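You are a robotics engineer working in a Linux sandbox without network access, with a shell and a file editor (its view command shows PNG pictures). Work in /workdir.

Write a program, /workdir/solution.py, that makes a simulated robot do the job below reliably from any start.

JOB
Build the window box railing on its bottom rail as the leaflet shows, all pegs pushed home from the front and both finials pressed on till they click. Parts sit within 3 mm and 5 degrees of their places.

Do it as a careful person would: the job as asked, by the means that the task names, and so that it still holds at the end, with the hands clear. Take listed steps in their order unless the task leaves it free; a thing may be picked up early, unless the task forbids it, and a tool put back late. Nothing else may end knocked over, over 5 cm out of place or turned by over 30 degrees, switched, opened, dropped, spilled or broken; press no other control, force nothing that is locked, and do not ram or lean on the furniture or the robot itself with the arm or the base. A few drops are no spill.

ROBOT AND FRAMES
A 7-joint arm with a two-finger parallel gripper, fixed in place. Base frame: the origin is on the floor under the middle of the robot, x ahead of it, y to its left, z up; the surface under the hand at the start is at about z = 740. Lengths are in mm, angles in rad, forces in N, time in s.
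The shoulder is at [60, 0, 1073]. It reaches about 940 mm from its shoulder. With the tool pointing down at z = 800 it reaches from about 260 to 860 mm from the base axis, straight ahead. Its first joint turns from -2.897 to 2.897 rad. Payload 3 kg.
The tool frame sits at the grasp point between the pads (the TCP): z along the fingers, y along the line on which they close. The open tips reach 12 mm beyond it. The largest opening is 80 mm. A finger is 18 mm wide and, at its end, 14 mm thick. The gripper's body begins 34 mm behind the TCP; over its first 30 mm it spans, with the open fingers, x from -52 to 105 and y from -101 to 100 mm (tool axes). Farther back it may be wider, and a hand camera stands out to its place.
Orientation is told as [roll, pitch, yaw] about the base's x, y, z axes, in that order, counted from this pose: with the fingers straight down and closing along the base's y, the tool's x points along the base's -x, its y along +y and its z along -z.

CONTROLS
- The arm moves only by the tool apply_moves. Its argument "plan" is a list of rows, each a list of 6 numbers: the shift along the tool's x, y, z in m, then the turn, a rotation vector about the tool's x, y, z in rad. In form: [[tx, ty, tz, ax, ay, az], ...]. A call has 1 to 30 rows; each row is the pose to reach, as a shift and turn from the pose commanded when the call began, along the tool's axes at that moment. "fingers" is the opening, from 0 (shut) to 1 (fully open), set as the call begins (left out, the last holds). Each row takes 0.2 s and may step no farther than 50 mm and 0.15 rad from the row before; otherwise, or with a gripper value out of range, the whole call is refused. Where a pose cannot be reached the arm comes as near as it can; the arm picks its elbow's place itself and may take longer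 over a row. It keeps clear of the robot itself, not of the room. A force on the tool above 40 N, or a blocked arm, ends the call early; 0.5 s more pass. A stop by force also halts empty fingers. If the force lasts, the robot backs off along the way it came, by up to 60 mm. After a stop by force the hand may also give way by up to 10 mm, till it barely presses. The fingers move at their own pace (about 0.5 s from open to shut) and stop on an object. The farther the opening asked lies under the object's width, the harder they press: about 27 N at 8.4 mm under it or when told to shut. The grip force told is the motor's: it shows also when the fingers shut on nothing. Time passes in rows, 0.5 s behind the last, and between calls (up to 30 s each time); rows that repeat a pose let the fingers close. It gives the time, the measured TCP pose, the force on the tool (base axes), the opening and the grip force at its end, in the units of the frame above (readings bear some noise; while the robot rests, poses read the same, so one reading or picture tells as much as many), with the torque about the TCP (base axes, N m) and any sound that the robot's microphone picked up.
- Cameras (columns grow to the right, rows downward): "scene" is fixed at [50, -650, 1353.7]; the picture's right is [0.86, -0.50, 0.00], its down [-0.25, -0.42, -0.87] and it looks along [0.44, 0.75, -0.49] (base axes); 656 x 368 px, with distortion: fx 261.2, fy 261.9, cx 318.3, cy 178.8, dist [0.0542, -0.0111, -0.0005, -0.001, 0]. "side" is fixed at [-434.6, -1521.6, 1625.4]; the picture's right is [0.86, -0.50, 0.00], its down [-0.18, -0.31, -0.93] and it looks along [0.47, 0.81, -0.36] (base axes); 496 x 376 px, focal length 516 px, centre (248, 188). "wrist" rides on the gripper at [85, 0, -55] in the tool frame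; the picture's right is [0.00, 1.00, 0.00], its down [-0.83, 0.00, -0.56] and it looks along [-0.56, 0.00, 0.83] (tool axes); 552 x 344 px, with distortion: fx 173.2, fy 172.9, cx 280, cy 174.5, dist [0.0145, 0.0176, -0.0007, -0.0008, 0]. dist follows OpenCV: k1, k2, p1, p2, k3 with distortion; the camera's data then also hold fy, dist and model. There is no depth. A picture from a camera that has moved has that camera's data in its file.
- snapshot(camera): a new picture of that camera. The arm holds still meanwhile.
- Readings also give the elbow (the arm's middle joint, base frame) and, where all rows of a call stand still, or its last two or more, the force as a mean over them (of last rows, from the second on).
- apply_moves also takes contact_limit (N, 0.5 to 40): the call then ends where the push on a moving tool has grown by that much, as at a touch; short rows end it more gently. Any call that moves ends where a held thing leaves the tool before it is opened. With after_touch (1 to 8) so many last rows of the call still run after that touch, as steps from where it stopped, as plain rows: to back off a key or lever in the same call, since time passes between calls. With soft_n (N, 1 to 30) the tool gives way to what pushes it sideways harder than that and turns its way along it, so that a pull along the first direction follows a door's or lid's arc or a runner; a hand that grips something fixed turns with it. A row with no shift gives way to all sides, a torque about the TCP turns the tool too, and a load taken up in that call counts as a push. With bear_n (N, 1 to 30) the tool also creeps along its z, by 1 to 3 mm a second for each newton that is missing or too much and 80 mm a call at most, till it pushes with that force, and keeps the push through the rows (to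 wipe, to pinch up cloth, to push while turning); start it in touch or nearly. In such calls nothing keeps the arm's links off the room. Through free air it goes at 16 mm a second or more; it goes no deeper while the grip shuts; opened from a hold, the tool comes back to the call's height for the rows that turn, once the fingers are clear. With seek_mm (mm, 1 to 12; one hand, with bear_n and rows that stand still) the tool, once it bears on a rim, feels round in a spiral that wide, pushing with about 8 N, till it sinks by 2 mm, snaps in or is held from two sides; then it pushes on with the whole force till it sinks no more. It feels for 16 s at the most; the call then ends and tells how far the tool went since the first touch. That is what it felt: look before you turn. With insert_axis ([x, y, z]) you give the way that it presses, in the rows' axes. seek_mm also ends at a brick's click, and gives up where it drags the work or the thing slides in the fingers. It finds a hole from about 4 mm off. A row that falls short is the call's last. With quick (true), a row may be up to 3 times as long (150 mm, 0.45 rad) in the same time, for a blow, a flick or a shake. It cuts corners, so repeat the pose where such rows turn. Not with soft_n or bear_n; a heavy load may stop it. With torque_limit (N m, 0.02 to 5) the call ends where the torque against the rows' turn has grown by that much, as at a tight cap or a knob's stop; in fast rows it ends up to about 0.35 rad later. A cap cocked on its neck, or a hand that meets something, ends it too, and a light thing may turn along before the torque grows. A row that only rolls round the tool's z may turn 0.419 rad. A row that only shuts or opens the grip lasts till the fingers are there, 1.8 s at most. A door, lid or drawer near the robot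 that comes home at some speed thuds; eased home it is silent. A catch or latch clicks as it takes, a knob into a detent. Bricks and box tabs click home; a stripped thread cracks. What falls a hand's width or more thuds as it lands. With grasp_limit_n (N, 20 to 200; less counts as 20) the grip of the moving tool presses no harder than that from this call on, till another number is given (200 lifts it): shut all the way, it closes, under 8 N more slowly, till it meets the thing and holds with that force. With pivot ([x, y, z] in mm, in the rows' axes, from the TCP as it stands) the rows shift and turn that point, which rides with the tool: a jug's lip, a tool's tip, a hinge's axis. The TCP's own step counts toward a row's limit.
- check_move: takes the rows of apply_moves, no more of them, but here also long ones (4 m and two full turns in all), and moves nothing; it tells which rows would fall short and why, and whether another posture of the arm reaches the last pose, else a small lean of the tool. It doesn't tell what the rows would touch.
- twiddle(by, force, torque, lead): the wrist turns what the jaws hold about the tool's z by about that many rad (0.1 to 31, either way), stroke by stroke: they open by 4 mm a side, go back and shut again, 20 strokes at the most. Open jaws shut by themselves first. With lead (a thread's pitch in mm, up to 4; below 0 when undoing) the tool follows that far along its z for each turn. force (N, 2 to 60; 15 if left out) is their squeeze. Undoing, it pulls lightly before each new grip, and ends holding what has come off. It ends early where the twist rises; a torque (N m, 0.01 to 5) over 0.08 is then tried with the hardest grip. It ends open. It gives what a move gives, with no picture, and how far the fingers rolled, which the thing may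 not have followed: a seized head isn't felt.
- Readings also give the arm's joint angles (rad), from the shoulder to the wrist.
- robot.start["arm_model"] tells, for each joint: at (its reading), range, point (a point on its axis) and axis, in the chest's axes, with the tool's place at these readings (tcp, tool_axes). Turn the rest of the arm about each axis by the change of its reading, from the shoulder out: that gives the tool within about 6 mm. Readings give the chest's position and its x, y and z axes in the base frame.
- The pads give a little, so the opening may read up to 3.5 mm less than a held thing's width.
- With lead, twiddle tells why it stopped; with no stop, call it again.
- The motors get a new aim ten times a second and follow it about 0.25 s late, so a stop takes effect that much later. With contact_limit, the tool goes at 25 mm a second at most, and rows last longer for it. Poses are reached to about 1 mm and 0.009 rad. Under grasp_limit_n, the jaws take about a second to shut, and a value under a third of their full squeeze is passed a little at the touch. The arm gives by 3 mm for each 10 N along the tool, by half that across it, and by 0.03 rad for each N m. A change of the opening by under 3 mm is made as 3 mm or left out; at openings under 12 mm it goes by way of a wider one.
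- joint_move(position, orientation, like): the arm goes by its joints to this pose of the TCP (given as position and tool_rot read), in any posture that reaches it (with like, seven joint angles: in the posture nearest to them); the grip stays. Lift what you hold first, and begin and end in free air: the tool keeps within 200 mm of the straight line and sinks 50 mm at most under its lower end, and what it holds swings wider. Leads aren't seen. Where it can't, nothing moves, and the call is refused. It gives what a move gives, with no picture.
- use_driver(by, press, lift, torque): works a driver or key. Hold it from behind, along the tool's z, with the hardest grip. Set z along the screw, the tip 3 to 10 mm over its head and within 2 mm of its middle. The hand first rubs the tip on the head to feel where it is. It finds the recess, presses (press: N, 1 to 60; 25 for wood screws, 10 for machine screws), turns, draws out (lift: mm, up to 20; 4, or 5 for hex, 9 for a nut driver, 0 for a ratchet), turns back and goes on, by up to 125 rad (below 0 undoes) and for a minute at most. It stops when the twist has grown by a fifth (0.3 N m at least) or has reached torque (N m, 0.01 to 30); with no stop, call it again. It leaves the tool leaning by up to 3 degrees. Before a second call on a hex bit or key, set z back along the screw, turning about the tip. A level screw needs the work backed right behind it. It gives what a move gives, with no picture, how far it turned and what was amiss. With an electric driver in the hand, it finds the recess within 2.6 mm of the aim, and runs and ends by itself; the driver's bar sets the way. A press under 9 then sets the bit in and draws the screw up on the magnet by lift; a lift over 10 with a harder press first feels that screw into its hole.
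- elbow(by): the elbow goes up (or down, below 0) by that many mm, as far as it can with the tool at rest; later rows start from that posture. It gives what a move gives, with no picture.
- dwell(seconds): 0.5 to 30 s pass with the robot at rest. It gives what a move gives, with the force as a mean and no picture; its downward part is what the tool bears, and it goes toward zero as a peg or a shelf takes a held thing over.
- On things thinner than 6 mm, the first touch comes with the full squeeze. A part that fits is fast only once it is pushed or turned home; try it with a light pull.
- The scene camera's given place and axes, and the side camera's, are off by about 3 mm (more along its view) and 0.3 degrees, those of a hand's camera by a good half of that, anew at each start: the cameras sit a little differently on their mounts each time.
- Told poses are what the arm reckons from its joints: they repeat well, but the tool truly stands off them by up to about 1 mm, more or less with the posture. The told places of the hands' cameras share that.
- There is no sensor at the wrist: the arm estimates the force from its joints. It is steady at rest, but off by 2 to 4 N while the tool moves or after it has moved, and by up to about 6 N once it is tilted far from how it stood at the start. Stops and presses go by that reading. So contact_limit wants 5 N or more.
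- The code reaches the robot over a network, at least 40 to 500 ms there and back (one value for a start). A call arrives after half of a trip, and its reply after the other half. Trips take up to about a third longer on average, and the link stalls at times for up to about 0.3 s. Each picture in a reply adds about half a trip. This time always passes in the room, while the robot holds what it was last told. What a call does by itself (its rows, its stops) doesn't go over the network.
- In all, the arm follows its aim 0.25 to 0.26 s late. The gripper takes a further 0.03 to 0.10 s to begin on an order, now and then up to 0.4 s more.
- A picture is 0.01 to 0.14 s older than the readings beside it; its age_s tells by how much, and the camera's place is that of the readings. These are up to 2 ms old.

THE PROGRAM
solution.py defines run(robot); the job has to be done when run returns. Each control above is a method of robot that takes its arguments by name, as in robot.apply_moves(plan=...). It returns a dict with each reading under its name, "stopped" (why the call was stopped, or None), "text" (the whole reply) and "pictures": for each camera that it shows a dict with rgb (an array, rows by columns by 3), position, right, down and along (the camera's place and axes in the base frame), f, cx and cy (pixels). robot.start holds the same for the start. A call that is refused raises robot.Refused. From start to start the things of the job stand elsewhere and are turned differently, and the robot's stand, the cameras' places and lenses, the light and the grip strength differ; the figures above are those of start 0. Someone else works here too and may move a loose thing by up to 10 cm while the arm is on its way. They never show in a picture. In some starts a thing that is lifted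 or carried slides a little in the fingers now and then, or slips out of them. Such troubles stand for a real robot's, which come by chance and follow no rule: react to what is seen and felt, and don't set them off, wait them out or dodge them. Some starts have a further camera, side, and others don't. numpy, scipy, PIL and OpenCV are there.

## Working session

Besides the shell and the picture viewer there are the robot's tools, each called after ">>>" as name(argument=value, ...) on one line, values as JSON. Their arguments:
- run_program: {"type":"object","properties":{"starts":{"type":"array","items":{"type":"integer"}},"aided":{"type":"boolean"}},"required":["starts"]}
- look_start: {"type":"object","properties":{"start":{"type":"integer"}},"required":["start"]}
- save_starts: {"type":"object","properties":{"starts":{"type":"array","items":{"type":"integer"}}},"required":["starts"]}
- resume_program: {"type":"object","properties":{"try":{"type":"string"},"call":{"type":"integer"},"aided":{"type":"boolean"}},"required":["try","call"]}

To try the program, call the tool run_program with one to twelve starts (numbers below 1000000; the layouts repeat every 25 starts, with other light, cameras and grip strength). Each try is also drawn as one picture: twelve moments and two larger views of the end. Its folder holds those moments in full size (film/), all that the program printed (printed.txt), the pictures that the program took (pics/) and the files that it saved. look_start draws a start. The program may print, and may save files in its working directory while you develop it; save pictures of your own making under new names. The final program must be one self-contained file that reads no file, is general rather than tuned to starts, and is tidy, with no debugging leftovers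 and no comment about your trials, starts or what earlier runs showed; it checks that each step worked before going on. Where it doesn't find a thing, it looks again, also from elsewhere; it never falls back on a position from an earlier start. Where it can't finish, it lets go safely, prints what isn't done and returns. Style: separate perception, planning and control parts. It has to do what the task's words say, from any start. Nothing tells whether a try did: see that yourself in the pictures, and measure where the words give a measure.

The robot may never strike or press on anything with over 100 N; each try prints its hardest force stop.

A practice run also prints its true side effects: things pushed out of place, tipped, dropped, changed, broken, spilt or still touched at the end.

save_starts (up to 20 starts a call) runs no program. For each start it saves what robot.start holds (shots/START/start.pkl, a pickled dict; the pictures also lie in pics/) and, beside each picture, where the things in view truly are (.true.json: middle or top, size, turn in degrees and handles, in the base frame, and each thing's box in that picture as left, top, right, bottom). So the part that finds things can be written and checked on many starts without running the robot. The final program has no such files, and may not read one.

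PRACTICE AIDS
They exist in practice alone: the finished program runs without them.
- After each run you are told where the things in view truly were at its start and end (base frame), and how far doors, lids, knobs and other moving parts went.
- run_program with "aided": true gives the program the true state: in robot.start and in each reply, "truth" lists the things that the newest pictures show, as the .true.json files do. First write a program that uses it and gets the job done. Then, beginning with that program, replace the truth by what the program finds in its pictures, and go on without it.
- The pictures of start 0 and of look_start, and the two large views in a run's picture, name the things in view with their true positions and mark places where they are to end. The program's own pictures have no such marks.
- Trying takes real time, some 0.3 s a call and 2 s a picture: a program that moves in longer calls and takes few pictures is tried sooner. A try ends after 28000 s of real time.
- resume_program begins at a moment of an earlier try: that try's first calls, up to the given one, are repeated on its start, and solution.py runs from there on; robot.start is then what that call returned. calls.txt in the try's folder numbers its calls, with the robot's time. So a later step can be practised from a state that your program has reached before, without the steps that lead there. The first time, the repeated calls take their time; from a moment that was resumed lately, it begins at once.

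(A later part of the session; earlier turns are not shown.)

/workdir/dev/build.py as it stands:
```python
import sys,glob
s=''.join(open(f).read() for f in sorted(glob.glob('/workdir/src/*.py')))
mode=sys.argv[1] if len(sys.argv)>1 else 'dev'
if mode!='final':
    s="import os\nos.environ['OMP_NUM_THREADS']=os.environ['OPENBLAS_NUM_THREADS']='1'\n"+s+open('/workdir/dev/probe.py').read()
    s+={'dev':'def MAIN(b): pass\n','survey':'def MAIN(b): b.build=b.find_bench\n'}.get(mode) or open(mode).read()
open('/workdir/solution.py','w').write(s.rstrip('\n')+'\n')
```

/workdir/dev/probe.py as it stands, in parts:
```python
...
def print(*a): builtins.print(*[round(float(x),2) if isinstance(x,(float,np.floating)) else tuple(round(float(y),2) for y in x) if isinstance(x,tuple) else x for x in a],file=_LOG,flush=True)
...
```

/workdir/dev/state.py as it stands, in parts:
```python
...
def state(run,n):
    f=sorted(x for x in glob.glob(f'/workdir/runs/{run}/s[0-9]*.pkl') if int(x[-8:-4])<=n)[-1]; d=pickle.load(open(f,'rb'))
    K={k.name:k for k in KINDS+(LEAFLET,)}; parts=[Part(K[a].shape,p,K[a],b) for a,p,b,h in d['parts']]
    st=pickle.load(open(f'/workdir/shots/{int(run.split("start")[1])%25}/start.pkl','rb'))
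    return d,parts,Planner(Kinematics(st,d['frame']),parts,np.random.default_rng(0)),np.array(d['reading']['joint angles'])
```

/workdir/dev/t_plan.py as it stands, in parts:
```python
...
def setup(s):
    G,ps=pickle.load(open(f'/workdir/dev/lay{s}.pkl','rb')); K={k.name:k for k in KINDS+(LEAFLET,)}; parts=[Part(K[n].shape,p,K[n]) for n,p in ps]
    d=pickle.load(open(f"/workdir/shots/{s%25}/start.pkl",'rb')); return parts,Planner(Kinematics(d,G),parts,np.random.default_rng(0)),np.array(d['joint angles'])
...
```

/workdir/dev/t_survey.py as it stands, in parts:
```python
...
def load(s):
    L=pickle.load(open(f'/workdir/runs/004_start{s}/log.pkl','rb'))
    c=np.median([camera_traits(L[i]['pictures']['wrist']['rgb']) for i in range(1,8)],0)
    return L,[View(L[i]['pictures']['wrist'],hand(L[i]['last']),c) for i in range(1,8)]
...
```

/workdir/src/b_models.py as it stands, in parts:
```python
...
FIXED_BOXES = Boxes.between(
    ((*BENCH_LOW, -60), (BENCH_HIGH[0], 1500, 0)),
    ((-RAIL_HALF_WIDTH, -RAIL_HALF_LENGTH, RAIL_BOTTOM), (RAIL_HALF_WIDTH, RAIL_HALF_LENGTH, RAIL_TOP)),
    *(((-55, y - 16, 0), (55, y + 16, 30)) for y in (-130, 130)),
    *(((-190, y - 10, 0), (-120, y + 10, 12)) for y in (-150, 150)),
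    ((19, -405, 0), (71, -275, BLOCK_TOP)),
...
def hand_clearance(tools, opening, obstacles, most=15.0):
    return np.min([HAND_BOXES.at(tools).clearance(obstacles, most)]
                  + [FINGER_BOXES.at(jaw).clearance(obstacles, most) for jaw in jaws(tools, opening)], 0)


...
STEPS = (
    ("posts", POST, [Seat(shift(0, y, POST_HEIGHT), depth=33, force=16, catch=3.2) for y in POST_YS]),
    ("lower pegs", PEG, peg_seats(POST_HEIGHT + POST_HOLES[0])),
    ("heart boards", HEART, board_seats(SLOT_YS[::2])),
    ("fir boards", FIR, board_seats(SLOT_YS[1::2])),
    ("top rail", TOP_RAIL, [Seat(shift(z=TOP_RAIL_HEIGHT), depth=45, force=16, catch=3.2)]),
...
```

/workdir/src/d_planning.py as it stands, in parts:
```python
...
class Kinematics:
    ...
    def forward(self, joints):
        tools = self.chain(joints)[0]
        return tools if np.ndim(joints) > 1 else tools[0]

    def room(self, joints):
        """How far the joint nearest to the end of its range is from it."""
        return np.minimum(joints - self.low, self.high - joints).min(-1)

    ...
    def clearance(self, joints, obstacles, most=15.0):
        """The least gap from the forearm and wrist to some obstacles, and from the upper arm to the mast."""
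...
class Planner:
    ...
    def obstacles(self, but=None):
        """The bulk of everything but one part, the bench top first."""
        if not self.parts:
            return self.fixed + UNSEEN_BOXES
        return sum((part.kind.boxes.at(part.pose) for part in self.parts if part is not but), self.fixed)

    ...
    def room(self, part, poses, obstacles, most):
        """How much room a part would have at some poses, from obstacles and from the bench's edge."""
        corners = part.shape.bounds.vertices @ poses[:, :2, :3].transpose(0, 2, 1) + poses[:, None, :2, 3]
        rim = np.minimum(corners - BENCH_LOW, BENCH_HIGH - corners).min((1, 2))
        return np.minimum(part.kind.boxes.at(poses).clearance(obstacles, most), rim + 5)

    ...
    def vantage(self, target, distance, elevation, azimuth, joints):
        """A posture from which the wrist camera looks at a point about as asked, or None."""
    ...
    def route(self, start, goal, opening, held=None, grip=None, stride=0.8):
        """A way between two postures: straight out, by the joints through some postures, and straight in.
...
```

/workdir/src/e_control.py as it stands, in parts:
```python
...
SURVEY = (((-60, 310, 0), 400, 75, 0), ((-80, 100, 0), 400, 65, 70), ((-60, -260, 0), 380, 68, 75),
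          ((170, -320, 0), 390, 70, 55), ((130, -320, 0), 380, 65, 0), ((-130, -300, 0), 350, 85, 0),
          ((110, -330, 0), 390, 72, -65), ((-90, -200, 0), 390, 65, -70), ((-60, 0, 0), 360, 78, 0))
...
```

>>> run_program(starts=[323,324,325,327,330,332,334,337,339,341,344,347])

```text
start 323: the program ran to its end; ended at 863 s after 531 calls; force stops 3, the hardest at 43 N; side effects: none; picture: runs/034_start323/film.png
truly, at the start (base frame, mm): heart board middle [-14.0, 601.0, 824.0], turned -45.0 degrees; fir board middle [-64.0, 651.0, 824.0], turned -45.0 degrees; heart board middle [-21.0, 693.0, 824.0], turned -45.0 degrees; fir board middle [28.0, 643.0, 824.0], turned -45.0 degrees; heart board middle [113.0, 728.0, 824.0], turned -45.0 degrees; fir board middle [71.0, 686.0, 824.0], turned -45.0 degrees; heart board middle [21.0, 735.0, 824.0], turned -45.0 degrees; railing post middle [594.0, 355.0, 757.0], turned 65.0 degrees; peg middle [459.0, 252.0, 760.0], turned -45.0 degrees; peg middle [484.0, 227.0, 760.0], turned -45.0 degrees; railing post middle [402.0, 89.0, 757.0], turned -102.0 degrees; peg middle [509.0, 201.0, 760.0], turned -45.0 degrees; peg middle [535.0, 176.0, 760.0], turned -45.0 degrees; top rail middle [194.0, 385.0, 767.0], turned -45.0 degrees; finial middle [402.0, 318.0, 764.0], turned -56.0 degrees; finial middle [430.0, 180.0, 764.0], turned -59.0 degrees
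truly, at the end (base frame, mm): heart board middle [412.0, 387.0, 858.0], turned -45.0 degrees; fir board middle [304.0, 495.0, 858.0], turned -45.0 degrees; heart board middle [340.0, 458.0, 858.0], turned -45.0 degrees; fir board middle [376.0, 422.0, 858.0], turned -45.0 degrees; heart board middle [195.0, 603.0, 858.0], turned -45.0 degrees; fir board middle [232.0, 567.0, 858.0], turned -45.0 degrees; heart board middle [268.0, 531.0, 858.0], turned -45.0 degrees; railing post middle [163.0, 636.0, 869.0], turned 135.0 degrees; peg middle [156.0, 630.0, 784.0], turned -44.0 degrees; peg middle [439.0, 347.0, 784.0], turned -44.0 degrees; railing post middle [446.0, 354.0, 869.0], turned 135.0 degrees; peg middle [156.0, 630.0, 939.0], turned -45.0 degrees; peg middle [439.0, 347.0, 939.0], turned -45.0 degrees; top rail middle [304.0, 495.0, 941.0], turned -45.0 degrees; finial middle [163.0, 636.0, 980.0], turned -24.0 degrees; finial middle [446.0, 354.0, 980.0], turned -38.0 degrees
At the lower pegs, the finial is not where it was; trying anew.
The railing is built.

start 324: the program ran to its end; ended at 734 s after 465 calls; force stops 2, the hardest at 42 N; side effects: none; picture: runs/034_start324/film.png
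truly, at the start (base frame, mm): heart board middle [21.0, 707.0, 824.0], turned -45.0 degrees; fir board middle [-29.0, 757.0, 824.0], turned -45.0 degrees; heart board middle [14.0, 799.0, 824.0], turned -45.0 degrees; fir board middle [63.0, 750.0, 824.0], turned -45.0 degrees; heart board middle [148.0, 834.0, 824.0], turned -45.0 degrees; fir board middle [106.0, 792.0, 824.0], turned -45.0 degrees; heart board middle [56.0, 841.0, 824.0], turned -45.0 degrees; railing post middle [591.0, 488.0, 757.0], turned 132.0 degrees; peg middle [494.0, 358.0, 760.0], turned -45.0 degrees; peg middle [519.0, 333.0, 760.0], turned -45.0 degrees; railing post middle [316.0, 269.0, 757.0], turned 34.0 degrees; peg middle [545.0, 307.0, 760.0], turned -45.0 degrees; peg middle [570.0, 282.0, 760.0], turned -45.0 degrees; top rail middle [230.0, 492.0, 767.0], turned -45.0 degrees; finial middle [457.0, 277.0, 764.0], turned -23.0 degrees; finial middle [501.0, 230.0, 764.0], turned -74.0 degrees
truly, at the end (base frame, mm): heart board middle [448.0, 493.0, 858.0], turned -45.0 degrees; fir board middle [339.0, 601.0, 858.0], turned -45.0 degrees; heart board middle [376.0, 565.0, 858.0], turned -45.0 degrees; fir board middle [412.0, 529.0, 858.0], turned -45.0 degrees; heart board middle [231.0, 710.0, 858.0], turned -45.0 degrees; fir board middle [267.0, 673.0, 858.0], turned -45.0 degrees; heart board middle [303.0, 637.0, 858.0], turned 135.0 degrees; railing post middle [481.0, 460.0, 870.0], turned 135.0 degrees; peg middle [191.0, 736.0, 784.0], turned -44.0 degrees; peg middle [474.0, 453.0, 784.0], turned -45.0 degrees; railing post middle [198.0, 743.0, 870.0], turned 135.0 degrees; peg middle [191.0, 735.0, 939.0], turned -44.0 degrees; peg middle [475.0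, 453.0, 939.0], turned -45.0 degrees; top rail middle [340.0, 601.0, 941.0], turned -45.0 degrees; finial middle [481.0, 460.0, 980.0], turned -2.0 degrees; finial middle [198.0, 743.0, 980.0], turned -24.0 degrees
The railing is built.

start 325: the program ran to its end; ended at 921 s after 512 calls; force stops 1, the hardest at 48 N; side effects: none; picture: runs/034_start325/film.png
truly, at the start (base frame, mm): heart board middle [415.0, 485.0, 824.0], turned -90.0 degrees; fir board middle [415.0, 555.0, 824.0], turned -90.0 degrees; heart board middle [475.0, 555.0, 824.0], turned -90.0 degrees; fir board middle [475.0, 485.0, 824.0], turned -90.0 degrees; heart board middle [595.0, 485.0, 824.0], turned -90.0 degrees; fir board middle [535.0, 485.0, 824.0], turned -90.0 degrees; heart board middle [535.0, 555.0, 824.0], turned -90.0 degrees; railing post middle [762.0, -237.0, 757.0], turned 93.0 degrees; peg middle [503.0, -96.0, 760.0], turned -88.0 degrees; peg middle [502.0, -132.0, 760.0], turned -90.0 degrees; railing post middle [441.0, -73.0, 760.0], turned 107.0 degrees; peg middle [502.0, -168.0, 760.0], turned -90.0 degrees; peg middle [502.0, -204.0, 760.0], turned -90.0 degrees; top rail middle [430.0, 181.0, 767.0], turned -90.0 degrees; finial middle [411.0, -126.0, 764.0], turned -80.0 degrees; finial middle [410.0, -185.0, 764.0], turned -90.0 degrees
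truly, at the end (base frame, mm): heart board middle [565.0, 32.0, 858.0], turned -90.0 degrees; fir board middle [565.0, 185.0, 858.0], turned -90.0 degrees; heart board middle [565.0, 134.0, 858.0], turned -90.0 degrees; fir board middle [565.0, 83.0, 858.0], turned -90.0 degrees; heart board middle [565.0, 338.0, 858.0], turned -90.0 degrees; fir board middle [565.0, 287.0, 858.0], turned -90.0 degrees; heart board middle [565.0, 236.0, 858.0], turned -90.0 degrees; railing post middle [565.0, 385.0, 869.0], turned 90.0 degrees; peg middle [556.0, -15.0, 939.0], turned -90.0 degrees; peg middle [555.0, 385.0, 939.0], turned -90.0 degrees; railing post middle [565.0, -15.0, 869.0], turned -90.0 degrees; peg middle [555.0, -16.0, 784.0], turned -90.0 degrees; peg middle [555.0, 385.0, 784.0], turned -91.0 degrees; top rail middle [565.0, 185.0, 941.0], turned -90.0 degrees; finial middle [565.0, -15.0, 980.0], turned -59.0 degrees; finial middle [565.0, 385.0, 980.0], turned -29.0 degrees
At the posts, the fingers met something at the post; trying anew.
The railing is built.

start 327: the program ran to its end; ended at 1732 s after 1137 calls; force stops 0; side effects: none; picture: runs/034_start327/film.png
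truly, at the start (base frame, mm): heart board middle [-14.0, 672.0, 824.0], turned -45.0 degrees; fir board middle [-64.0, 721.0, 824.0], turned -45.0 degrees; heart board middle [-22.0, 764.0, 824.0], turned -45.0 degrees; fir board middle [28.0, 714.0, 824.0], turned -45.0 degrees; heart board middle [113.0, 799.0, 824.0], turned -45.0 degrees; fir board middle [70.0, 757.0, 824.0], turned -45.0 degrees; heart board middle [21.0, 806.0, 824.0], turned -45.0 degrees; railing post middle [365.0, 383.0, 757.0], turned -127.0 degrees; peg middle [481.0, 461.0, 747.0], turned -179.0 degrees; peg middle [489.0, 302.0, 760.0], turned -43.0 degrees; railing post middle [448.0, 299.0, 774.0], turned -153.0 degrees; peg middle [509.0, 272.0, 760.0], turned -45.0 degrees; peg middle [535.0, 247.0, 760.0], turned -45.0 degrees; top rail middle [194.0, 456.0, 767.0], turned -45.0 degrees; finial middle [328.0, 216.0, 764.0], turned -61.0 degrees; finial middle [453.0, 208.0, 764.0], turned -53.0 degrees
truly, at the end (base frame, mm): heart board middle [412.0, 458.0, 858.0], turned -45.0 degrees; fir board middle [304.0, 565.0, 858.0], turned -45.0 degrees; heart board middle [340.0, 529.0, 858.0], turned -45.0 degrees; fir board middle [376.0, 494.0, 858.0], turned -45.0 degrees; heart board middle [195.0, 674.0, 858.0], turned -45.0 degrees; fir board middle [232.0, 638.0, 858.0], turned -45.0 degrees; heart board middle [268.0, 601.0, 858.0], turned -45.0 degrees; railing post middle [445.0, 425.0, 870.0], turned 135.0 degrees; peg middle [495.0, 447.0, 747.0], turned -178.0 degrees; peg middle [156.0, 701.0, 939.0], turned -45.0 degrees; railing post middle [163.0, 707.0, 870.0], turned -45.0 degrees; peg middle [438.0, 418.0, 784.0], turned -45.0 degrees; peg middle [155.0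, 701.0, 784.0], turned -45.0 degrees; top rail middle [304.0, 566.0, 941.0], turned -45.0 degrees; finial middle [328.0, 216.0, 764.0], turned -61.0 degrees; finial middle [453.0, 208.0, 764.0], turned -53.0 degrees
At the upper pegs, the arm was stopped: the held thing left the tool; the commanded pose is now the measured one; trying anew.
At the upper pegs, no peg can be brought in; trying anew.
At the upper pegs, no peg can be brought in; trying anew.
At the upper pegs, no peg can be brought in; trying anew.
At the upper pegs, no peg can be brought in; trying anew.
At the upper pegs, no peg can be brought in; trying anew.
At the upper pegs, no peg can be brought in; trying anew.
At the upper pegs, no peg can be brought in; trying anew.
At the upper pegs, no peg can be brought in; trying anew.
At the upper pegs, no peg can be brought in; trying anew.
At the upper pegs, no peg can be brought in; trying anew.
At the upper pegs, no peg can be brought in; trying anew.
At the upper pegs, no peg can be brought in; trying anew.
At the upper pegs, no peg can be brought in; trying anew.
At the upper pegs, no peg can be brought in; trying anew.
At the upper pegs, no peg can be brought in; trying anew.
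At the upper pegs, no peg can be brought in; trying anew.
Giving up: a peg could not be put in its place.
Not done: upper pegs (1 not in place), finials (2 not in place)

start 330: the program ran to its end; ended at 955 s after 565 calls; force stops 0; side effects: none; picture: runs/034_start330/film.png
truly, at the start (base frame, mm): heart board middle [-14.0, 672.0, 824.0], turned -45.0 degrees; fir board middle [-64.0, 721.0, 824.0], turned -45.0 degrees; heart board middle [-21.0, 764.0, 824.0], turned -45.0 degrees; fir board middle [28.0, 714.0, 824.0], turned -45.0 degrees; heart board middle [113.0, 799.0, 824.0], turned -45.0 degrees; fir board middle [71.0, 757.0, 824.0], turned -45.0 degrees; heart board middle [21.0, 806.0, 824.0], turned -45.0 degrees; railing post middle [291.0, 445.0, 757.0], turned 61.0 degrees; peg middle [459.0, 323.0, 760.0], turned -45.0 degrees; peg middle [484.0, 297.0, 760.0], turned -45.0 degrees; railing post middle [689.0, 448.0, 757.0], turned -154.0 degrees; peg middle [509.0, 272.0, 760.0], turned -45.0 degrees; peg middle [535.0, 246.0, 760.0], turned -45.0 degrees; top rail middle [203.0, 433.0, 767.0], turned 138.0 degrees; finial middle [407.0, 240.0, 764.0], turned -69.0 degrees; finial middle [405.0, 127.0, 764.0], turned -26.0 degrees
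truly, at the end (base frame, mm): heart board middle [412.0, 458.0, 858.0], turned -45.0 degrees; fir board middle [304.0, 565.0, 858.0], turned -45.0 degrees; heart board middle [340.0, 529.0, 858.0], turned -45.0 degrees; fir board middle [376.0, 493.0, 858.0], turned -45.0 degrees; heart board middle [196.0, 674.0, 858.0], turned -45.0 degrees; fir board middle [232.0, 638.0, 858.0], turned -45.0 degrees; heart board middle [268.0, 601.0, 858.0], turned -45.0 degrees; railing post middle [445.0, 424.0, 870.0], turned 135.0 degrees; peg middle [156.0, 700.0, 785.0], turned -42.0 degrees; peg middle [439.0, 417.0, 784.0], turned -45.0 degrees; railing post middle [163.0, 707.0, 870.0], turned 135.0 degrees; peg middle [156.0, 700.0, 939.0], turned -45.0 degrees; peg middle [439.0, 417.0, 939.0], turned -44.0 degrees; top rail middle [304.0, 566.0, 941.0], turned 135.0 degrees; finial middle [163.0, 707.0, 980.0], turned -27.0 degrees; finial middle [445.0, 424.0, 980.0], turned -29.0 degrees
At the finials, the finial is not where it was; trying anew.
The railing is built.

start 332: the program ran to its end; ended at 793 s after 530 calls; force stops 1, the hardest at 42 N; side effects: none; picture: runs/034_start332/film.png
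truly, at the start (base frame, mm): heart board middle [21.0, 636.0, 824.0], turned -45.0 degrees; fir board middle [-28.0, 686.0, 824.0], turned -45.0 degrees; heart board middle [14.0, 728.0, 824.0], turned -45.0 degrees; fir board middle [64.0, 679.0, 824.0], turned -45.0 degrees; heart board middle [148.0, 764.0, 824.0], turned -45.0 degrees; fir board middle [106.0, 721.0, 824.0], turned -45.0 degrees; heart board middle [57.0, 771.0, 824.0], turned -45.0 degrees; railing post middle [660.0, 354.0, 757.0], turned -136.0 degrees; peg middle [495.0, 289.0, 760.0], turned -47.0 degrees; peg middle [519.0, 262.0, 760.0], turned -45.0 degrees; railing post middle [512.0, 350.0, 760.0], turned 111.0 degrees; peg middle [545.0, 237.0, 760.0], turned -45.0 degrees; peg middle [570.0, 211.0, 760.0], turned -45.0 degrees; top rail middle [230.0, 421.0, 767.0], turned -45.0 degrees; finial middle [442.0, 209.0, 764.0], turned -45.0 degrees; finial middle [491.0, 159.0, 764.0], turned -45.0 degrees
truly, at the end (base frame, mm): heart board middle [448.0, 422.0, 858.0], turned -45.0 degrees; fir board middle [339.0, 530.0, 858.0], turned -45.0 degrees; heart board middle [376.0, 494.0, 858.0], turned -45.0 degrees; fir board middle [412.0, 458.0, 858.0], turned -45.0 degrees; heart board middle [231.0, 639.0, 858.0], turned -45.0 degrees; fir board middle [267.0, 602.0, 858.0], turned -45.0 degrees; heart board middle [303.0, 566.0, 858.0], turned -45.0 degrees; railing post middle [481.0, 389.0, 869.0], turned 135.0 degrees; peg middle [191.0, 665.0, 784.0], turned 136.0 degrees; peg middle [474.0, 382.0, 784.0], turned -45.0 degrees; railing post middle [198.0, 672.0, 869.0], turned -45.0 degrees; peg middle [191.0, 665.0, 939.0], turned -45.0 degrees; peg middle [474.0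, 382.0, 939.0], turned -45.0 degrees; top rail middle [340.0, 531.0, 941.0], turned -45.0 degrees; finial middle [481.0, 389.0, 980.0], turned -36.0 degrees; finial middle [198.0, 672.0, 980.0], turned 24.0 degrees
At the posts, the post is not where it was; trying anew.
The railing is built.

start 334: the program ran to its end; ended at 989 s after 507 calls; force stops 3, the hardest at 42 N; side effects: none; picture: runs/034_start334/film.png
truly, at the start (base frame, mm): heart board middle [56.0, 672.0, 824.0], turned -45.0 degrees; fir board middle [7.0, 721.0, 824.0], turned -45.0 degrees; heart board middle [49.0, 764.0, 824.0], turned -45.0 degrees; fir board middle [99.0, 714.0, 824.0], turned -45.0 degrees; heart board middle [184.0, 799.0, 824.0], turned -45.0 degrees; fir board middle [141.0, 757.0, 824.0], turned -45.0 degrees; heart board middle [92.0, 806.0, 824.0], turned -45.0 degrees; railing post middle [410.0, 417.0, 757.0], turned -141.0 degrees; peg middle [499.0, 286.0, 749.0], turned -53.0 degrees; peg middle [555.0, 298.0, 760.0], turned -45.0 degrees; railing post middle [440.0, 169.0, 757.0], turned 34.0 degrees; peg middle [580.0, 272.0, 760.0], turned -45.0 degrees; peg middle [606.0, 247.0, 760.0], turned -45.0 degrees; top rail middle [265.0, 456.0, 767.0], turned -45.0 degrees; finial middle [485.0, 247.0, 756.0], turned 99.0 degrees; finial middle [530.0, 207.0, 764.0], turned -39.0 degrees
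truly, at the end (base frame, mm): heart board middle [483.0, 457.0, 858.0], turned -45.0 degrees; fir board middle [375.0, 565.0, 858.0], turned -45.0 degrees; heart board middle [411.0, 530.0, 858.0], turned -45.0 degrees; fir board middle [447.0, 493.0, 858.0], turned -45.0 degrees; heart board middle [266.0, 674.0, 858.0], turned -45.0 degrees; fir board middle [302.0, 638.0, 858.0], turned -45.0 degrees; heart board middle [339.0, 601.0, 858.0], turned -45.0 degrees; railing post middle [516.0, 425.0, 869.0], turned -45.0 degrees; peg middle [509.0, 419.0, 939.0], turned -45.0 degrees; peg middle [227.0, 700.0, 939.0], turned -45.0 degrees; railing post middle [233.0, 707.0, 869.0], turned 135.0 degrees; peg middle [509.0, 418.0, 784.0], turned -46.0 degrees; peg middle [226.0, 700.0, 784.0], turned -44.0 degrees; top rail middle [375.0, 566.0, 941.0], turned -45.0 degrees; finial middle [516.0, 425.0, 980.0], turned 135.0 degrees; finial middle [233.0, 707.0, 980.0], turned 16.0 degrees
The railing is built.

start 337: the program ran to its end; ended at 755 s after 472 calls; force stops 1, the hardest at 40 N; side effects: none; picture: runs/034_start337/film.png
truly, at the start (base frame, mm): heart board middle [415.0, 485.0, 824.0], turned -90.0 degrees; fir board middle [415.0, 555.0, 824.0], turned -90.0 degrees; heart board middle [475.0, 555.0, 824.0], turned -90.0 degrees; fir board middle [475.0, 485.0, 824.0], turned -90.0 degrees; heart board middle [595.0, 485.0, 824.0], turned -90.0 degrees; fir board middle [535.0, 485.0, 824.0], turned -90.0 degrees; heart board middle [535.0, 555.0, 824.0], turned -90.0 degrees; railing post middle [344.0, -23.0, 757.0], turned 21.0 degrees; peg middle [483.0, -46.0, 747.0], turned -129.0 degrees; peg middle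 [502.0, -132.0, 760.0], turned -87.0 degrees; railing post middle [453.0, -116.0, 773.0], turned 99.0 degrees; peg middle [502.0, -168.0, 760.0], turned -90.0 degrees; peg middle [502.0, -204.0, 760.0], turned -90.0 degrees; top rail middle [410.0, 185.0, 767.0], turned -90.0 degrees; finial middle [476.0, -13.0, 764.0], turned -74.0 degrees; finial middle [435.0, -157.0, 764.0], turned -98.0 degrees
truly, at the end (base frame, mm): heart board middle [565.0, 32.0, 858.0], turned -90.0 degrees; fir board middle [565.0, 185.0, 858.0], turned -90.0 degrees; heart board middle [565.0, 134.0, 858.0], turned -90.0 degrees; fir board middle [565.0, 83.0, 858.0], turned -90.0 degrees; heart board middle [565.0, 338.0, 858.0], turned -90.0 degrees; fir board middle [565.0, 287.0, 858.0], turned -90.0 degrees; heart board middle [565.0, 236.0, 858.0], turned -90.0 degrees; railing post middle [565.0, -15.0, 869.0], turned -90.0 degrees; peg middle [556.0, -15.0, 939.0], turned -90.0 degrees; peg middle [555.0, 385.0, 939.0], turned -90.0 degrees; railing post middle [565.0, 385.0, 869.0], turned -90.0 degrees; peg middle [555.0, -16.0, 784.0], turned -90.0 degrees; peg middle [555.0, 385.0, 784.0], turned -90.0 degrees; top rail middle [565.0, 185.0, 941.0], turned -90.0 degrees; finial middle [565.0, -15.0, 980.0], turned -129.0 degrees; finial middle [565.0, 385.0, 980.0], turned -41.0 degrees
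The railing is built.

start 339: the program ran to its end; ended at 369 s after 226 calls; force stops 1, the hardest at 40 N; side effects: none; picture: runs/034_start339/film.png
truly, at the start (base frame, mm): heart board middle [365.0, 535.0, 824.0], turned -90.0 degrees; fir board middle [365.0, 605.0, 824.0], turned -90.0 degrees; heart board middle [425.0, 605.0, 824.0], turned -90.0 degrees; fir board middle [425.0, 535.0, 824.0], turned -90.0 degrees; heart board middle [545.0, 535.0, 824.0], turned -90.0 degrees; fir board middle [485.0, 535.0, 824.0], turned -90.0 degrees; heart board middle [485.0, 605.0, 824.0], turned -90.0 degrees; railing post middle [266.0, -55.0, 757.0], turned 164.0 degrees; peg middle [428.0, -43.0, 757.0], turned -92.0 degrees; peg middle [452.0, -82.0, 760.0], turned -90.0 degrees; railing post middle [398.0, -47.0, 781.0], turned -91.0 degrees; peg middle [452.0, -118.0, 760.0], turned -90.0 degrees; peg middle [452.0, -154.0, 760.0], turned -90.0 degrees; top rail middle [360.0, 235.0, 767.0], turned -90.0 degrees; finial middle [329.0, -51.0, 756.0], turned -159.0 degrees; finial middle [354.0, -136.0, 764.0], turned -68.0 degrees
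truly, at the end (base frame, mm): heart board middle [365.0, 535.0, 824.0], turned -90.0 degrees; fir board middle [365.0, 605.0, 824.0], turned -90.0 degrees; heart board middle [425.0, 605.0, 824.0], turned -90.0 degrees; fir board middle [425.0, 535.0, 824.0], turned -90.0 degrees; heart board middle [545.0, 535.0, 824.0], turned -90.0 degrees; fir board middle [485.0, 535.0, 824.0], turned -90.0 degrees; heart board middle [485.0, 605.0, 824.0], turned -90.0 degrees; railing post middle [515.0, 435.0, 869.0], turned 90.0 degrees; peg middle [427.0, -40.0, 755.0], turned -108.0 degrees; peg middle [505.0, 435.0, 784.0], turned -89.0 degrees; railing post middle [515.0, 35.0, 869.0], turned 90.0 degrees; peg middle [505.0, 34.0, 784.0], turned -90.0 degrees; peg middle [452.0, -154.0, 760.0], turned -90.0 degrees; top rail middle [360.0, 235.0, 767.0], turned -90.0 degrees; finial middle [329.0, -51.0, 756.0], turned -159.0 degrees; finial middle [354.0, -136.0, 764.0], turned -68.0 degrees
truly, parts that move: cordless screwdriver chuck turns from 0 (shut) to 360 (open) degrees: -0 at the start, -0 to -0 on the way, -0 at the end
At the heart boards, there is no free way for the arm; trying anew.
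Giving up: the camera cannot get a view.
Not done: heart boards (4 not in place), fir boards (3 not in place), top rail (1 not in place), upper pegs (2 not in place), finials (2 not in place)

start 341: the program ran to its end; ended at 976 s after 580 calls; force stops 4, the hardest at 43 N; side effects: none; picture: runs/034_start341/film.png
truly, at the start (base frame, mm): heart board middle [92.0, 707.0, 824.0], turned -45.0 degrees; fir board middle [42.0, 757.0, 824.0], turned -45.0 degrees; heart board middle [85.0, 799.0, 824.0], turned -45.0 degrees; fir board middle [134.0, 750.0, 824.0], turned -45.0 degrees; heart board middle [219.0, 834.0, 824.0], turned -45.0 degrees; fir board middle [176.0, 792.0, 824.0], turned -45.0 degrees; heart board middle [127.0, 842.0, 824.0], turned -45.0 degrees; railing post middle [739.0, 424.0, 757.0], turned 39.0 degrees; peg middle [564.0, 358.0, 760.0], turned -45.0 degrees; peg middle [590.0, 333.0, 760.0], turned -45.0 degrees; railing post middle [647.0, 529.0, 840.0], turned 53.0 degrees; peg middle [615.0, 307.0, 760.0], turned -45.0 degrees; peg middle [641.0, 282.0, 760.0], turned -45.0 degrees; top rail middle [312.0, 497.0, 767.0], turned 148.0 degrees; finial middle [512.0, 314.0, 764.0], turned -28.0 degrees; finial middle [563.0, 212.0, 764.0], turned -32.0 degrees
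truly, at the end (base frame, mm): heart board middle [518.0, 493.0, 858.0], turned -45.0 degrees; fir board middle [410.0, 601.0, 858.0], turned -45.0 degrees; heart board middle [446.0, 565.0, 858.0], turned -45.0 degrees; fir board middle [482.0, 529.0, 858.0], turned -45.0 degrees; heart board middle [302.0, 709.0, 858.0], turned -45.0 degrees; fir board middle [338.0, 673.0, 858.0], turned -45.0 degrees; heart board middle [373.0, 637.0, 858.0], turned -45.0 degrees; railing post middle [552.0, 460.0, 869.0], turned 135.0 degrees; peg middle [262.0, 735.0, 939.0], turned -44.0 degrees; peg middle [545.0, 453.0, 939.0], turned -45.0 degrees; railing post middle [269.0, 742.0, 869.0], turned 136.0 degrees; peg middle [544.0, 453.0, 784.0], turned -44.0 degrees; peg middle [262.0, 736.0, 784.0], turned -44.0 degrees; top rail middle [410.0, 601.0, 941.0], turned 135.0 degrees; finial middle [269.0, 742.0, 980.0], turned 8.0 degrees; finial middle [552.0, 460.0, 980.0], turned -22.0 degrees
At the finials, the finial is not where it was; trying anew.
The railing is built.

start 344: the program ran to its end; ended at 750 s after 479 calls; force stops 0; side effects: none; picture: runs/034_start344/film.png
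truly, at the start (base frame, mm): heart board middle [-14.0, 601.0, 824.0], turned -45.0 degrees; fir board middle [-64.0, 651.0, 824.0], turned -45.0 degrees; heart board middle [-21.0, 693.0, 824.0], turned -45.0 degrees; fir board middle [28.0, 643.0, 824.0], turned -45.0 degrees; heart board middle [113.0, 728.0, 824.0], turned -45.0 degrees; fir board middle [71.0, 686.0, 824.0], turned -45.0 degrees; heart board middle [21.0, 735.0, 824.0], turned -45.0 degrees; railing post middle [261.0, 165.0, 757.0], turned -114.0 degrees; peg middle [459.0, 252.0, 760.0], turned -45.0 degrees; peg middle [484.0, 227.0, 760.0], turned -45.0 degrees; railing post middle [610.0, 388.0, 757.0], turned 12.0 degrees; peg middle [509.0, 201.0, 760.0], turned -45.0 degrees; peg middle [535.0, 176.0, 760.0], turned -45.0 degrees; top rail middle [194.0, 385.0, 767.0], turned -45.0 degrees; finial middle [416.0, 320.0, 764.0], turned -62.0 degrees; finial middle [437.0, 67.0, 764.0], turned -55.0 degrees
truly, at the end (base frame, mm): heart board middle [412.0, 386.0, 858.0], turned -45.0 degrees; fir board middle [304.0, 495.0, 858.0], turned -45.0 degrees; heart board middle [340.0, 459.0, 858.0], turned -45.0 degrees; fir board middle [376.0, 423.0, 858.0], turned -45.0 degrees; heart board middle [196.0, 603.0, 858.0], turned -45.0 degrees; fir board middle [232.0, 567.0, 858.0], turned -45.0 degrees; heart board middle [268.0, 531.0, 858.0], turned -45.0 degrees; railing post middle [446.0, 353.0, 869.0], turned 135.0 degrees; peg middle [156.0, 630.0, 784.0], turned -44.0 degrees; peg middle [438.0, 347.0, 784.0], turned -46.0 degrees; railing post middle [163.0, 637.0, 869.0], turned -45.0 degrees; peg middle [156.0, 629.0, 939.0], turned -45.0 degrees; peg middle [439.0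, 347.0, 939.0], turned -45.0 degrees; top rail middle [305.0, 495.0, 941.0], turned -45.0 degrees; finial middle [163.0, 637.0, 980.0], turned 35.0 degrees; finial middle [446.0, 353.0, 980.0], turned -23.0 degrees
The railing is built.

start 347: the program ran to its end; ended at 833 s after 499 calls; force stops 1, the hardest at 40 N; side effects: none; picture: runs/034_start347/film.png
truly, at the start (base frame, mm): heart board middle [415.0, 535.0, 824.0], turned -90.0 degrees; fir board middle [415.0, 605.0, 824.0], turned -90.0 degrees; heart board middle [475.0, 605.0, 824.0], turned -90.0 degrees; fir board middle [475.0, 535.0, 824.0], turned -90.0 degrees; heart board middle [595.0, 535.0, 824.0], turned -90.0 degrees; fir board middle [535.0, 535.0, 824.0], turned -90.0 degrees; heart board middle [535.0, 605.0, 824.0], turned -90.0 degrees; railing post middle [500.0, 174.0, 757.0], turned -18.0 degrees; peg middle [502.0, -46.0, 760.0], turned -90.0 degrees; peg middle [502.0, -82.0, 760.0], turned -90.0 degrees; railing post middle [674.0, -41.0, 757.0], turned -161.0 degrees; peg middle [502.0, -118.0, 760.0], turned -90.0 degrees; peg middle [502.0, -154.0, 760.0], turned -90.0 degrees; top rail middle [410.0, 235.0, 767.0], turned -90.0 degrees; finial middle [345.0, -53.0, 764.0], turned -127.0 degrees; finial middle [321.0, -117.0, 764.0], turned -90.0 degrees
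truly, at the end (base frame, mm): heart board middle [565.0, 82.0, 858.0], turned -90.0 degrees; fir board middle [565.0, 235.0, 858.0], turned -90.0 degrees; heart board middle [565.0, 184.0, 858.0], turned -90.0 degrees; fir board middle [565.0, 133.0, 858.0], turned -90.0 degrees; heart board middle [565.0, 388.0, 858.0], turned -90.0 degrees; fir board middle [565.0, 337.0, 858.0], turned -90.0 degrees; heart board middle [565.0, 286.0, 858.0], turned -90.0 degrees; railing post middle [565.0, 35.0, 869.0], turned 90.0 degrees; peg middle [555.0, 435.0, 785.0], turned -88.0 degrees; peg middle [555.0, 35.0, 784.0], turned -90.0 degrees; railing post middle [565.0, 435.0, 869.0], turned 90.0 degrees; peg middle [555.0, 435.0, 939.0], turned -90.0 degrees; peg middle [556.0, 35.0, 939.0], turned -90.0 degrees; top rail middle [565.0, 234.0, 941.0], turned -90.0 degrees; finial middle [565.0, 35.0, 980.0], turned -115.0 degrees; finial middle [565.0, 435.0, 980.0], turned -138.0 degrees
The railing is built.
```

```bash
cd /workdir
tail -32 runs/034_start339/calls.txt | tr '\n' ';'; echo; ls runs/034_start339/pics | tail -4; cat runs/034_start339/pics/$(ls runs/034_start339/pics | grep json | tail -1) | head -c 900
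```

```text
195 323.2 s joint_move;196 324.4 s apply_moves;197 324.5 s snapshot;198 325.6 s apply_moves;199 328.0 s apply_moves;200 329.0 s apply_moves;201 330.7 s apply_moves;202 330.8 s snapshot;203 333.1 s apply_moves;204 334.6 s joint_move;205 336.7 s apply_moves;206 338.4 s apply_moves;207 338.5 s snapshot;208 339.6 s apply_moves;209 341.9 s apply_moves;210 343.1 s apply_moves;211 344.9 s apply_moves;212 344.9 s snapshot;213 346.2 s apply_moves;214 347.3 s apply_moves;215 349.0 s joint_move;216 350.8 s joint_move;217 352.2 s apply_moves;218 353.1 s apply_moves;219 358.2 s apply_moves;220 361.4 s apply_moves;221 362.9 s apply_moves;222 364.3 s apply_moves;223 365.2 s apply_moves;224 365.3 s snapshot;225 367.5 s apply_moves;226 369.0 s apply_moves;
242_wrist.json
242_wrist.png
255_wrist.json
255_wrist.png
{"position": [472.0, -7.5, 915.5], "right": [-0.3515, -0.9271, -0.1299], "down": [-0.9069, 0.3028, 0.293], "along": [-0.2323, 0.2207, -0.9473], "f": 173.2, "cx": 280.0, "cy": 174.5, "fy": 172.9, "dist": [0.0145, 0.0176, -0.0007, -0.0008, 0], "model": "radial", "age_s": 0.074}
```

View /workdir/runs/034_start339/film.png

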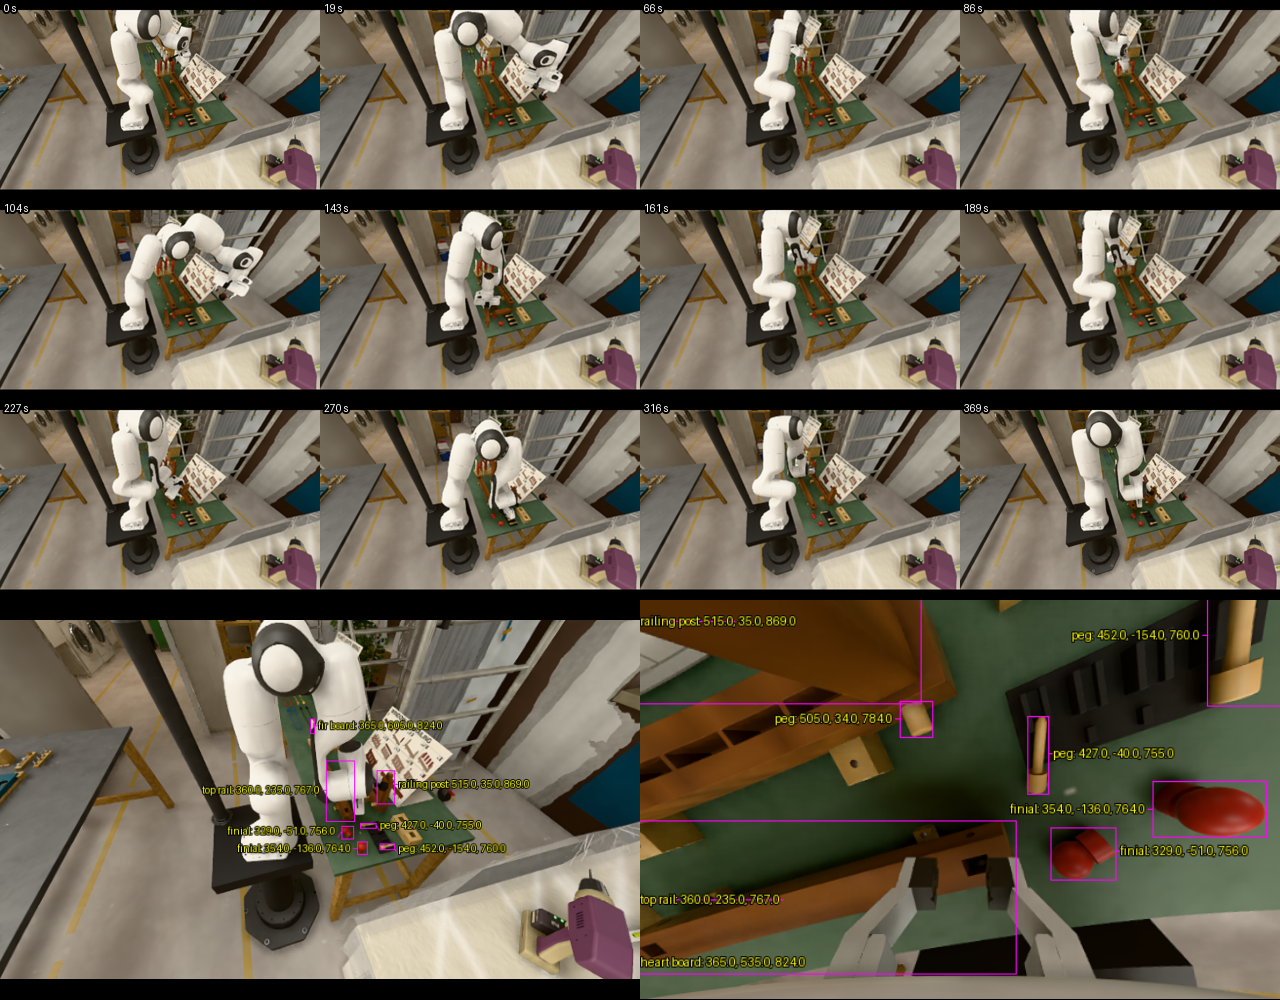

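```bash
cd /workdir; cat > dev/m_339.py <<'E'
def MAIN(b):
    r=b.arm.robot; s=dict(r.start)
    print('keys',list(s)); print(s['text'][:700]); print(s['joint angles'],s['position'],s['tool_rot'])
    pickle.dump({k:v for k,v in s.items() if k!='pictures'},open('state.pkl','wb'))
    b.build=lambda:None
E
python dev/build.py dev/m_339.py
```

```text
(no output)
```

>>> resume_program(try="034_start339", call=226)

```text
start 339: the program ran to its end; ended at 369 s after 0 calls; force stops 1, the hardest at 40 N; side effects: none; picture: runs/035_start339/film.png
truly, at the start (base frame, mm): heart board middle [365.0, 535.0, 824.0], turned -90.0 degrees; fir board middle [365.0, 605.0, 824.0], turned -90.0 degrees; heart board middle [425.0, 605.0, 824.0], turned -90.0 degrees; fir board middle [425.0, 535.0, 824.0], turned -90.0 degrees; heart board middle [545.0, 535.0, 824.0], turned -90.0 degrees; fir board middle [485.0, 535.0, 824.0], turned -90.0 degrees; heart board middle [485.0, 605.0, 824.0], turned -90.0 degrees; railing post middle [266.0, -55.0, 757.0], turned 164.0 degrees; peg middle [428.0, -43.0, 757.0], turned -92.0 degrees; peg middle [452.0, -82.0, 760.0], turned -90.0 degrees; railing post middle [398.0, -47.0, 781.0], turned -91.0 degrees; peg middle [452.0, -118.0, 760.0], turned -90.0 degrees; peg middle [452.0, -154.0, 760.0], turned -90.0 degrees; top rail middle [360.0, 235.0, 767.0], turned -90.0 degrees; finial middle [329.0, -51.0, 756.0], turned -159.0 degrees; finial middle [354.0, -136.0, 764.0], turned -68.0 degrees
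truly, at the end (base frame, mm): heart board middle [365.0, 535.0, 824.0], turned -90.0 degrees; fir board middle [365.0, 605.0, 824.0], turned -90.0 degrees; heart board middle [425.0, 605.0, 824.0], turned -90.0 degrees; fir board middle [425.0, 535.0, 824.0], turned -90.0 degrees; heart board middle [545.0, 535.0, 824.0], turned -90.0 degrees; fir board middle [485.0, 535.0, 824.0], turned -90.0 degrees; heart board middle [485.0, 605.0, 824.0], turned -90.0 degrees; railing post middle [515.0, 435.0, 869.0], turned 90.0 degrees; peg middle [427.0, -40.0, 755.0], turned -108.0 degrees; peg middle [505.0, 435.0, 784.0], turned -89.0 degrees; railing post middle [515.0, 35.0, 869.0], turned 90.0 degrees; peg middle [505.0, 34.0, 784.0], turned -90.0 degrees; peg middle [452.0, -154.0, 760.0], turned -90.0 degrees; top rail middle [360.0, 235.0, 767.0], turned -90.0 degrees; finial middle [329.0, -51.0, 756.0], turned -159.0 degrees; finial middle [354.0, -136.0, 764.0], turned -68.0 degrees
```

```bash
cd /workdir; cut -c1-900 runs/035_start339/log.txt; cd dev; cat > t_339.py <<'E'
from t_plan import *
st=pickle.load(open('/workdir/runs/035_start339/state.pkl','rb'))
parts,P,_=setup(14); q=np.array(st['joint angles'])
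seats=[(k,x) for _,k,ss in STEPS for x in ss]
for k,x in seats[:4]:
    p=next(p for p in parts if p.kind is k and not p.built); p.pose=x.pose; p.built=True
print(q,P.arm.low,P.arm.high,'room',P.arm.room(q)); T=P.arm.forward(q); ob=P.obstacles()
print(T,'hand',hand_clearance(T[None],24.,ob,50.),'arm',P.arm.clearance(q[None],ob,50.),[ (k,g.round(1)) for k in range(len(ob)) if (g:=P.arm.clearance(q[None],ob[k:k+1],50.)[0])<30],len(FIXED_BOXES))
v=P.vantage(*SURVEY[0],q)
for i in range(3):
    r=P.route(q,v.joints,24.); print(r if r is None else (r[:3],len(r),P.arm.forward(r)[:,:3,3]))
E
python t_339.py
```

```text
keys ['stopped', 'text', 'time', 'position', 'tool_rot', 'force', 'ft_torque', 'gripper_width', 'gripper_force', 'joint angles', 'elbow', "joints allow a turn about the tool's z of", 'chest position', 'chest axes', 'stops so far', 'pictures', 'arm_model']
time: 369.0
position: [400.2, 22.8, 856.9]
tool_rot: [-0.133, 0.272, 2.747]
force: [-1.9, 2.9, 1.6]
ft_torque: [-0.41, -0.16, -0.32]
gripper_width: 23.9
gripper_force: 0.1
joint angles: [-0.131, -0.023, -0.12, 2.885, -1.485, -0.091, -1.518]
elbow: [133.2, -20.0, 1391.0]
joints allow a turn about the tool's z of: [3.665, -2.269]
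chest position: [-0.1, -0.2, 1073.0]
chest axes: [[1.0, 0.0, 0.0001], [0.0, 1.0, 0.0], [-0.0001, 0.0, 1.0]]
stops so far: 1, the hardest at 40 N
[-0.131, -0.023, -0.12, 2.885, -1.485, -0.091, -1.518] [400.2, 22.8, 856.9] [-0.133, 0.272, 2.747]
The railing is built.
END 228 cpu 1 t 369.0
[-0.13 -0.02 -0.12  2.88 -1.49 -0.09 -1.52] [-2.86 -1.73 -2.86  0.52 -2.86 -0.58 -3.65] [2.86 1.73 2.86 3.04 2.86 3.12 2.08] room 0.15187000000000017
[[   0.89   -0.35    0.3  -115.67]
 [  -0.37   -0.93    0.02 -211.38]
 [   0.27   -0.13   -0.95  116.72]
 [   0.      0.      0.      1.  ]] hand [26.3] arm [6.21] [(22, np.float64(6.2))] 19
None
None
None
```

View /workdir/runs/034_start327/film.png

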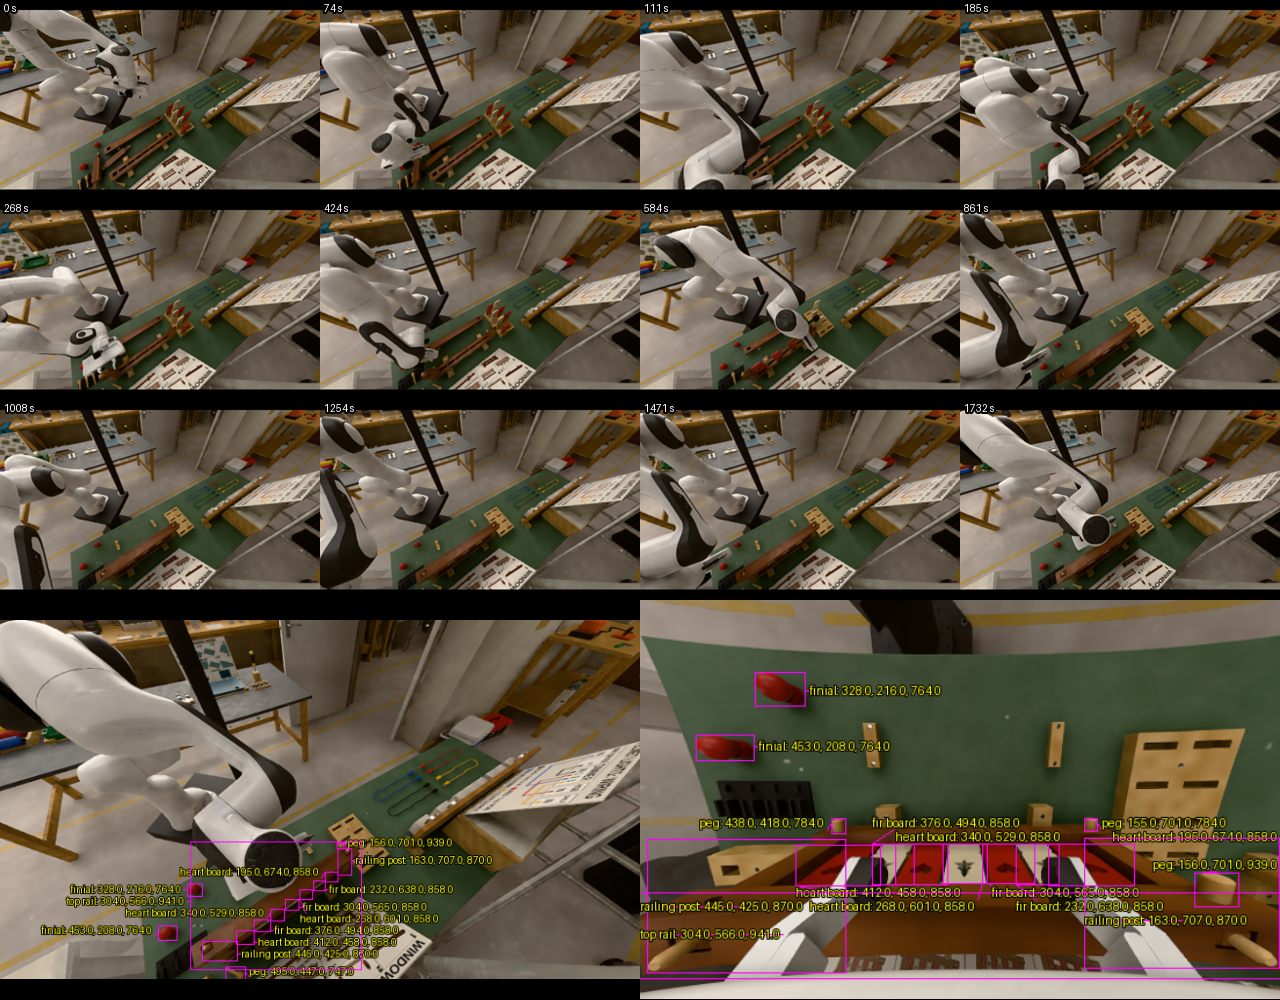

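```bash
cd /workdir; python - <<'E'
import json,glob,numpy as np
R=np.array([[1,1],[-1,1]])/2**.5; out=[]
for f in sorted(glob.glob('runs/034_start327/pics/*_wrist.json'),key=lambda f:int(f.split('/')[-1].split('_')[0]))[:110]:
    d=json.load(open(f)); p=np.array(d['position']); n=f.split('/')[-1].split('_')[0]
    if p[2]<740+260: out.append(f"{n}:{int((R@(p[:2]-[304,566]))[0])},{int((R@(p[:2]-[304,566]))[1])},{int(p[2]-740)}")
print(' '.join(out))
E
```

```text
047:-222,-264,116 053:-216,-267,102 066:0,83,239 174:-96,-102,135 179:-96,-102,126 188:-68,-198,253 204:-115,-198,207 236:-29,-409,149 241:-16,-401,142 248:-12,160,116 253:0,136,158 265:-85,234,178 273:-204,-376,92 279:-187,-362,89 284:-183,-203,74 289:-175,-211,120 302:-197,-203,123 308:-148,216,245 314:-150,216,237 341:-90,285,244 346:-89,285,236 370:-29,268,228 376:-28,277,220 381:0,-41,256 386:0,-50,259 428:-90,235,258 433:-90,225,249 458:-149,285,245 463:-149,285,236 479:-30,215,254 484:-29,215,245 508:-154,-83,131 513:-154,-83,121 529:-164,-301,126 534:-164,-310,118 626:-225,211,122 631:-224,208,112
```

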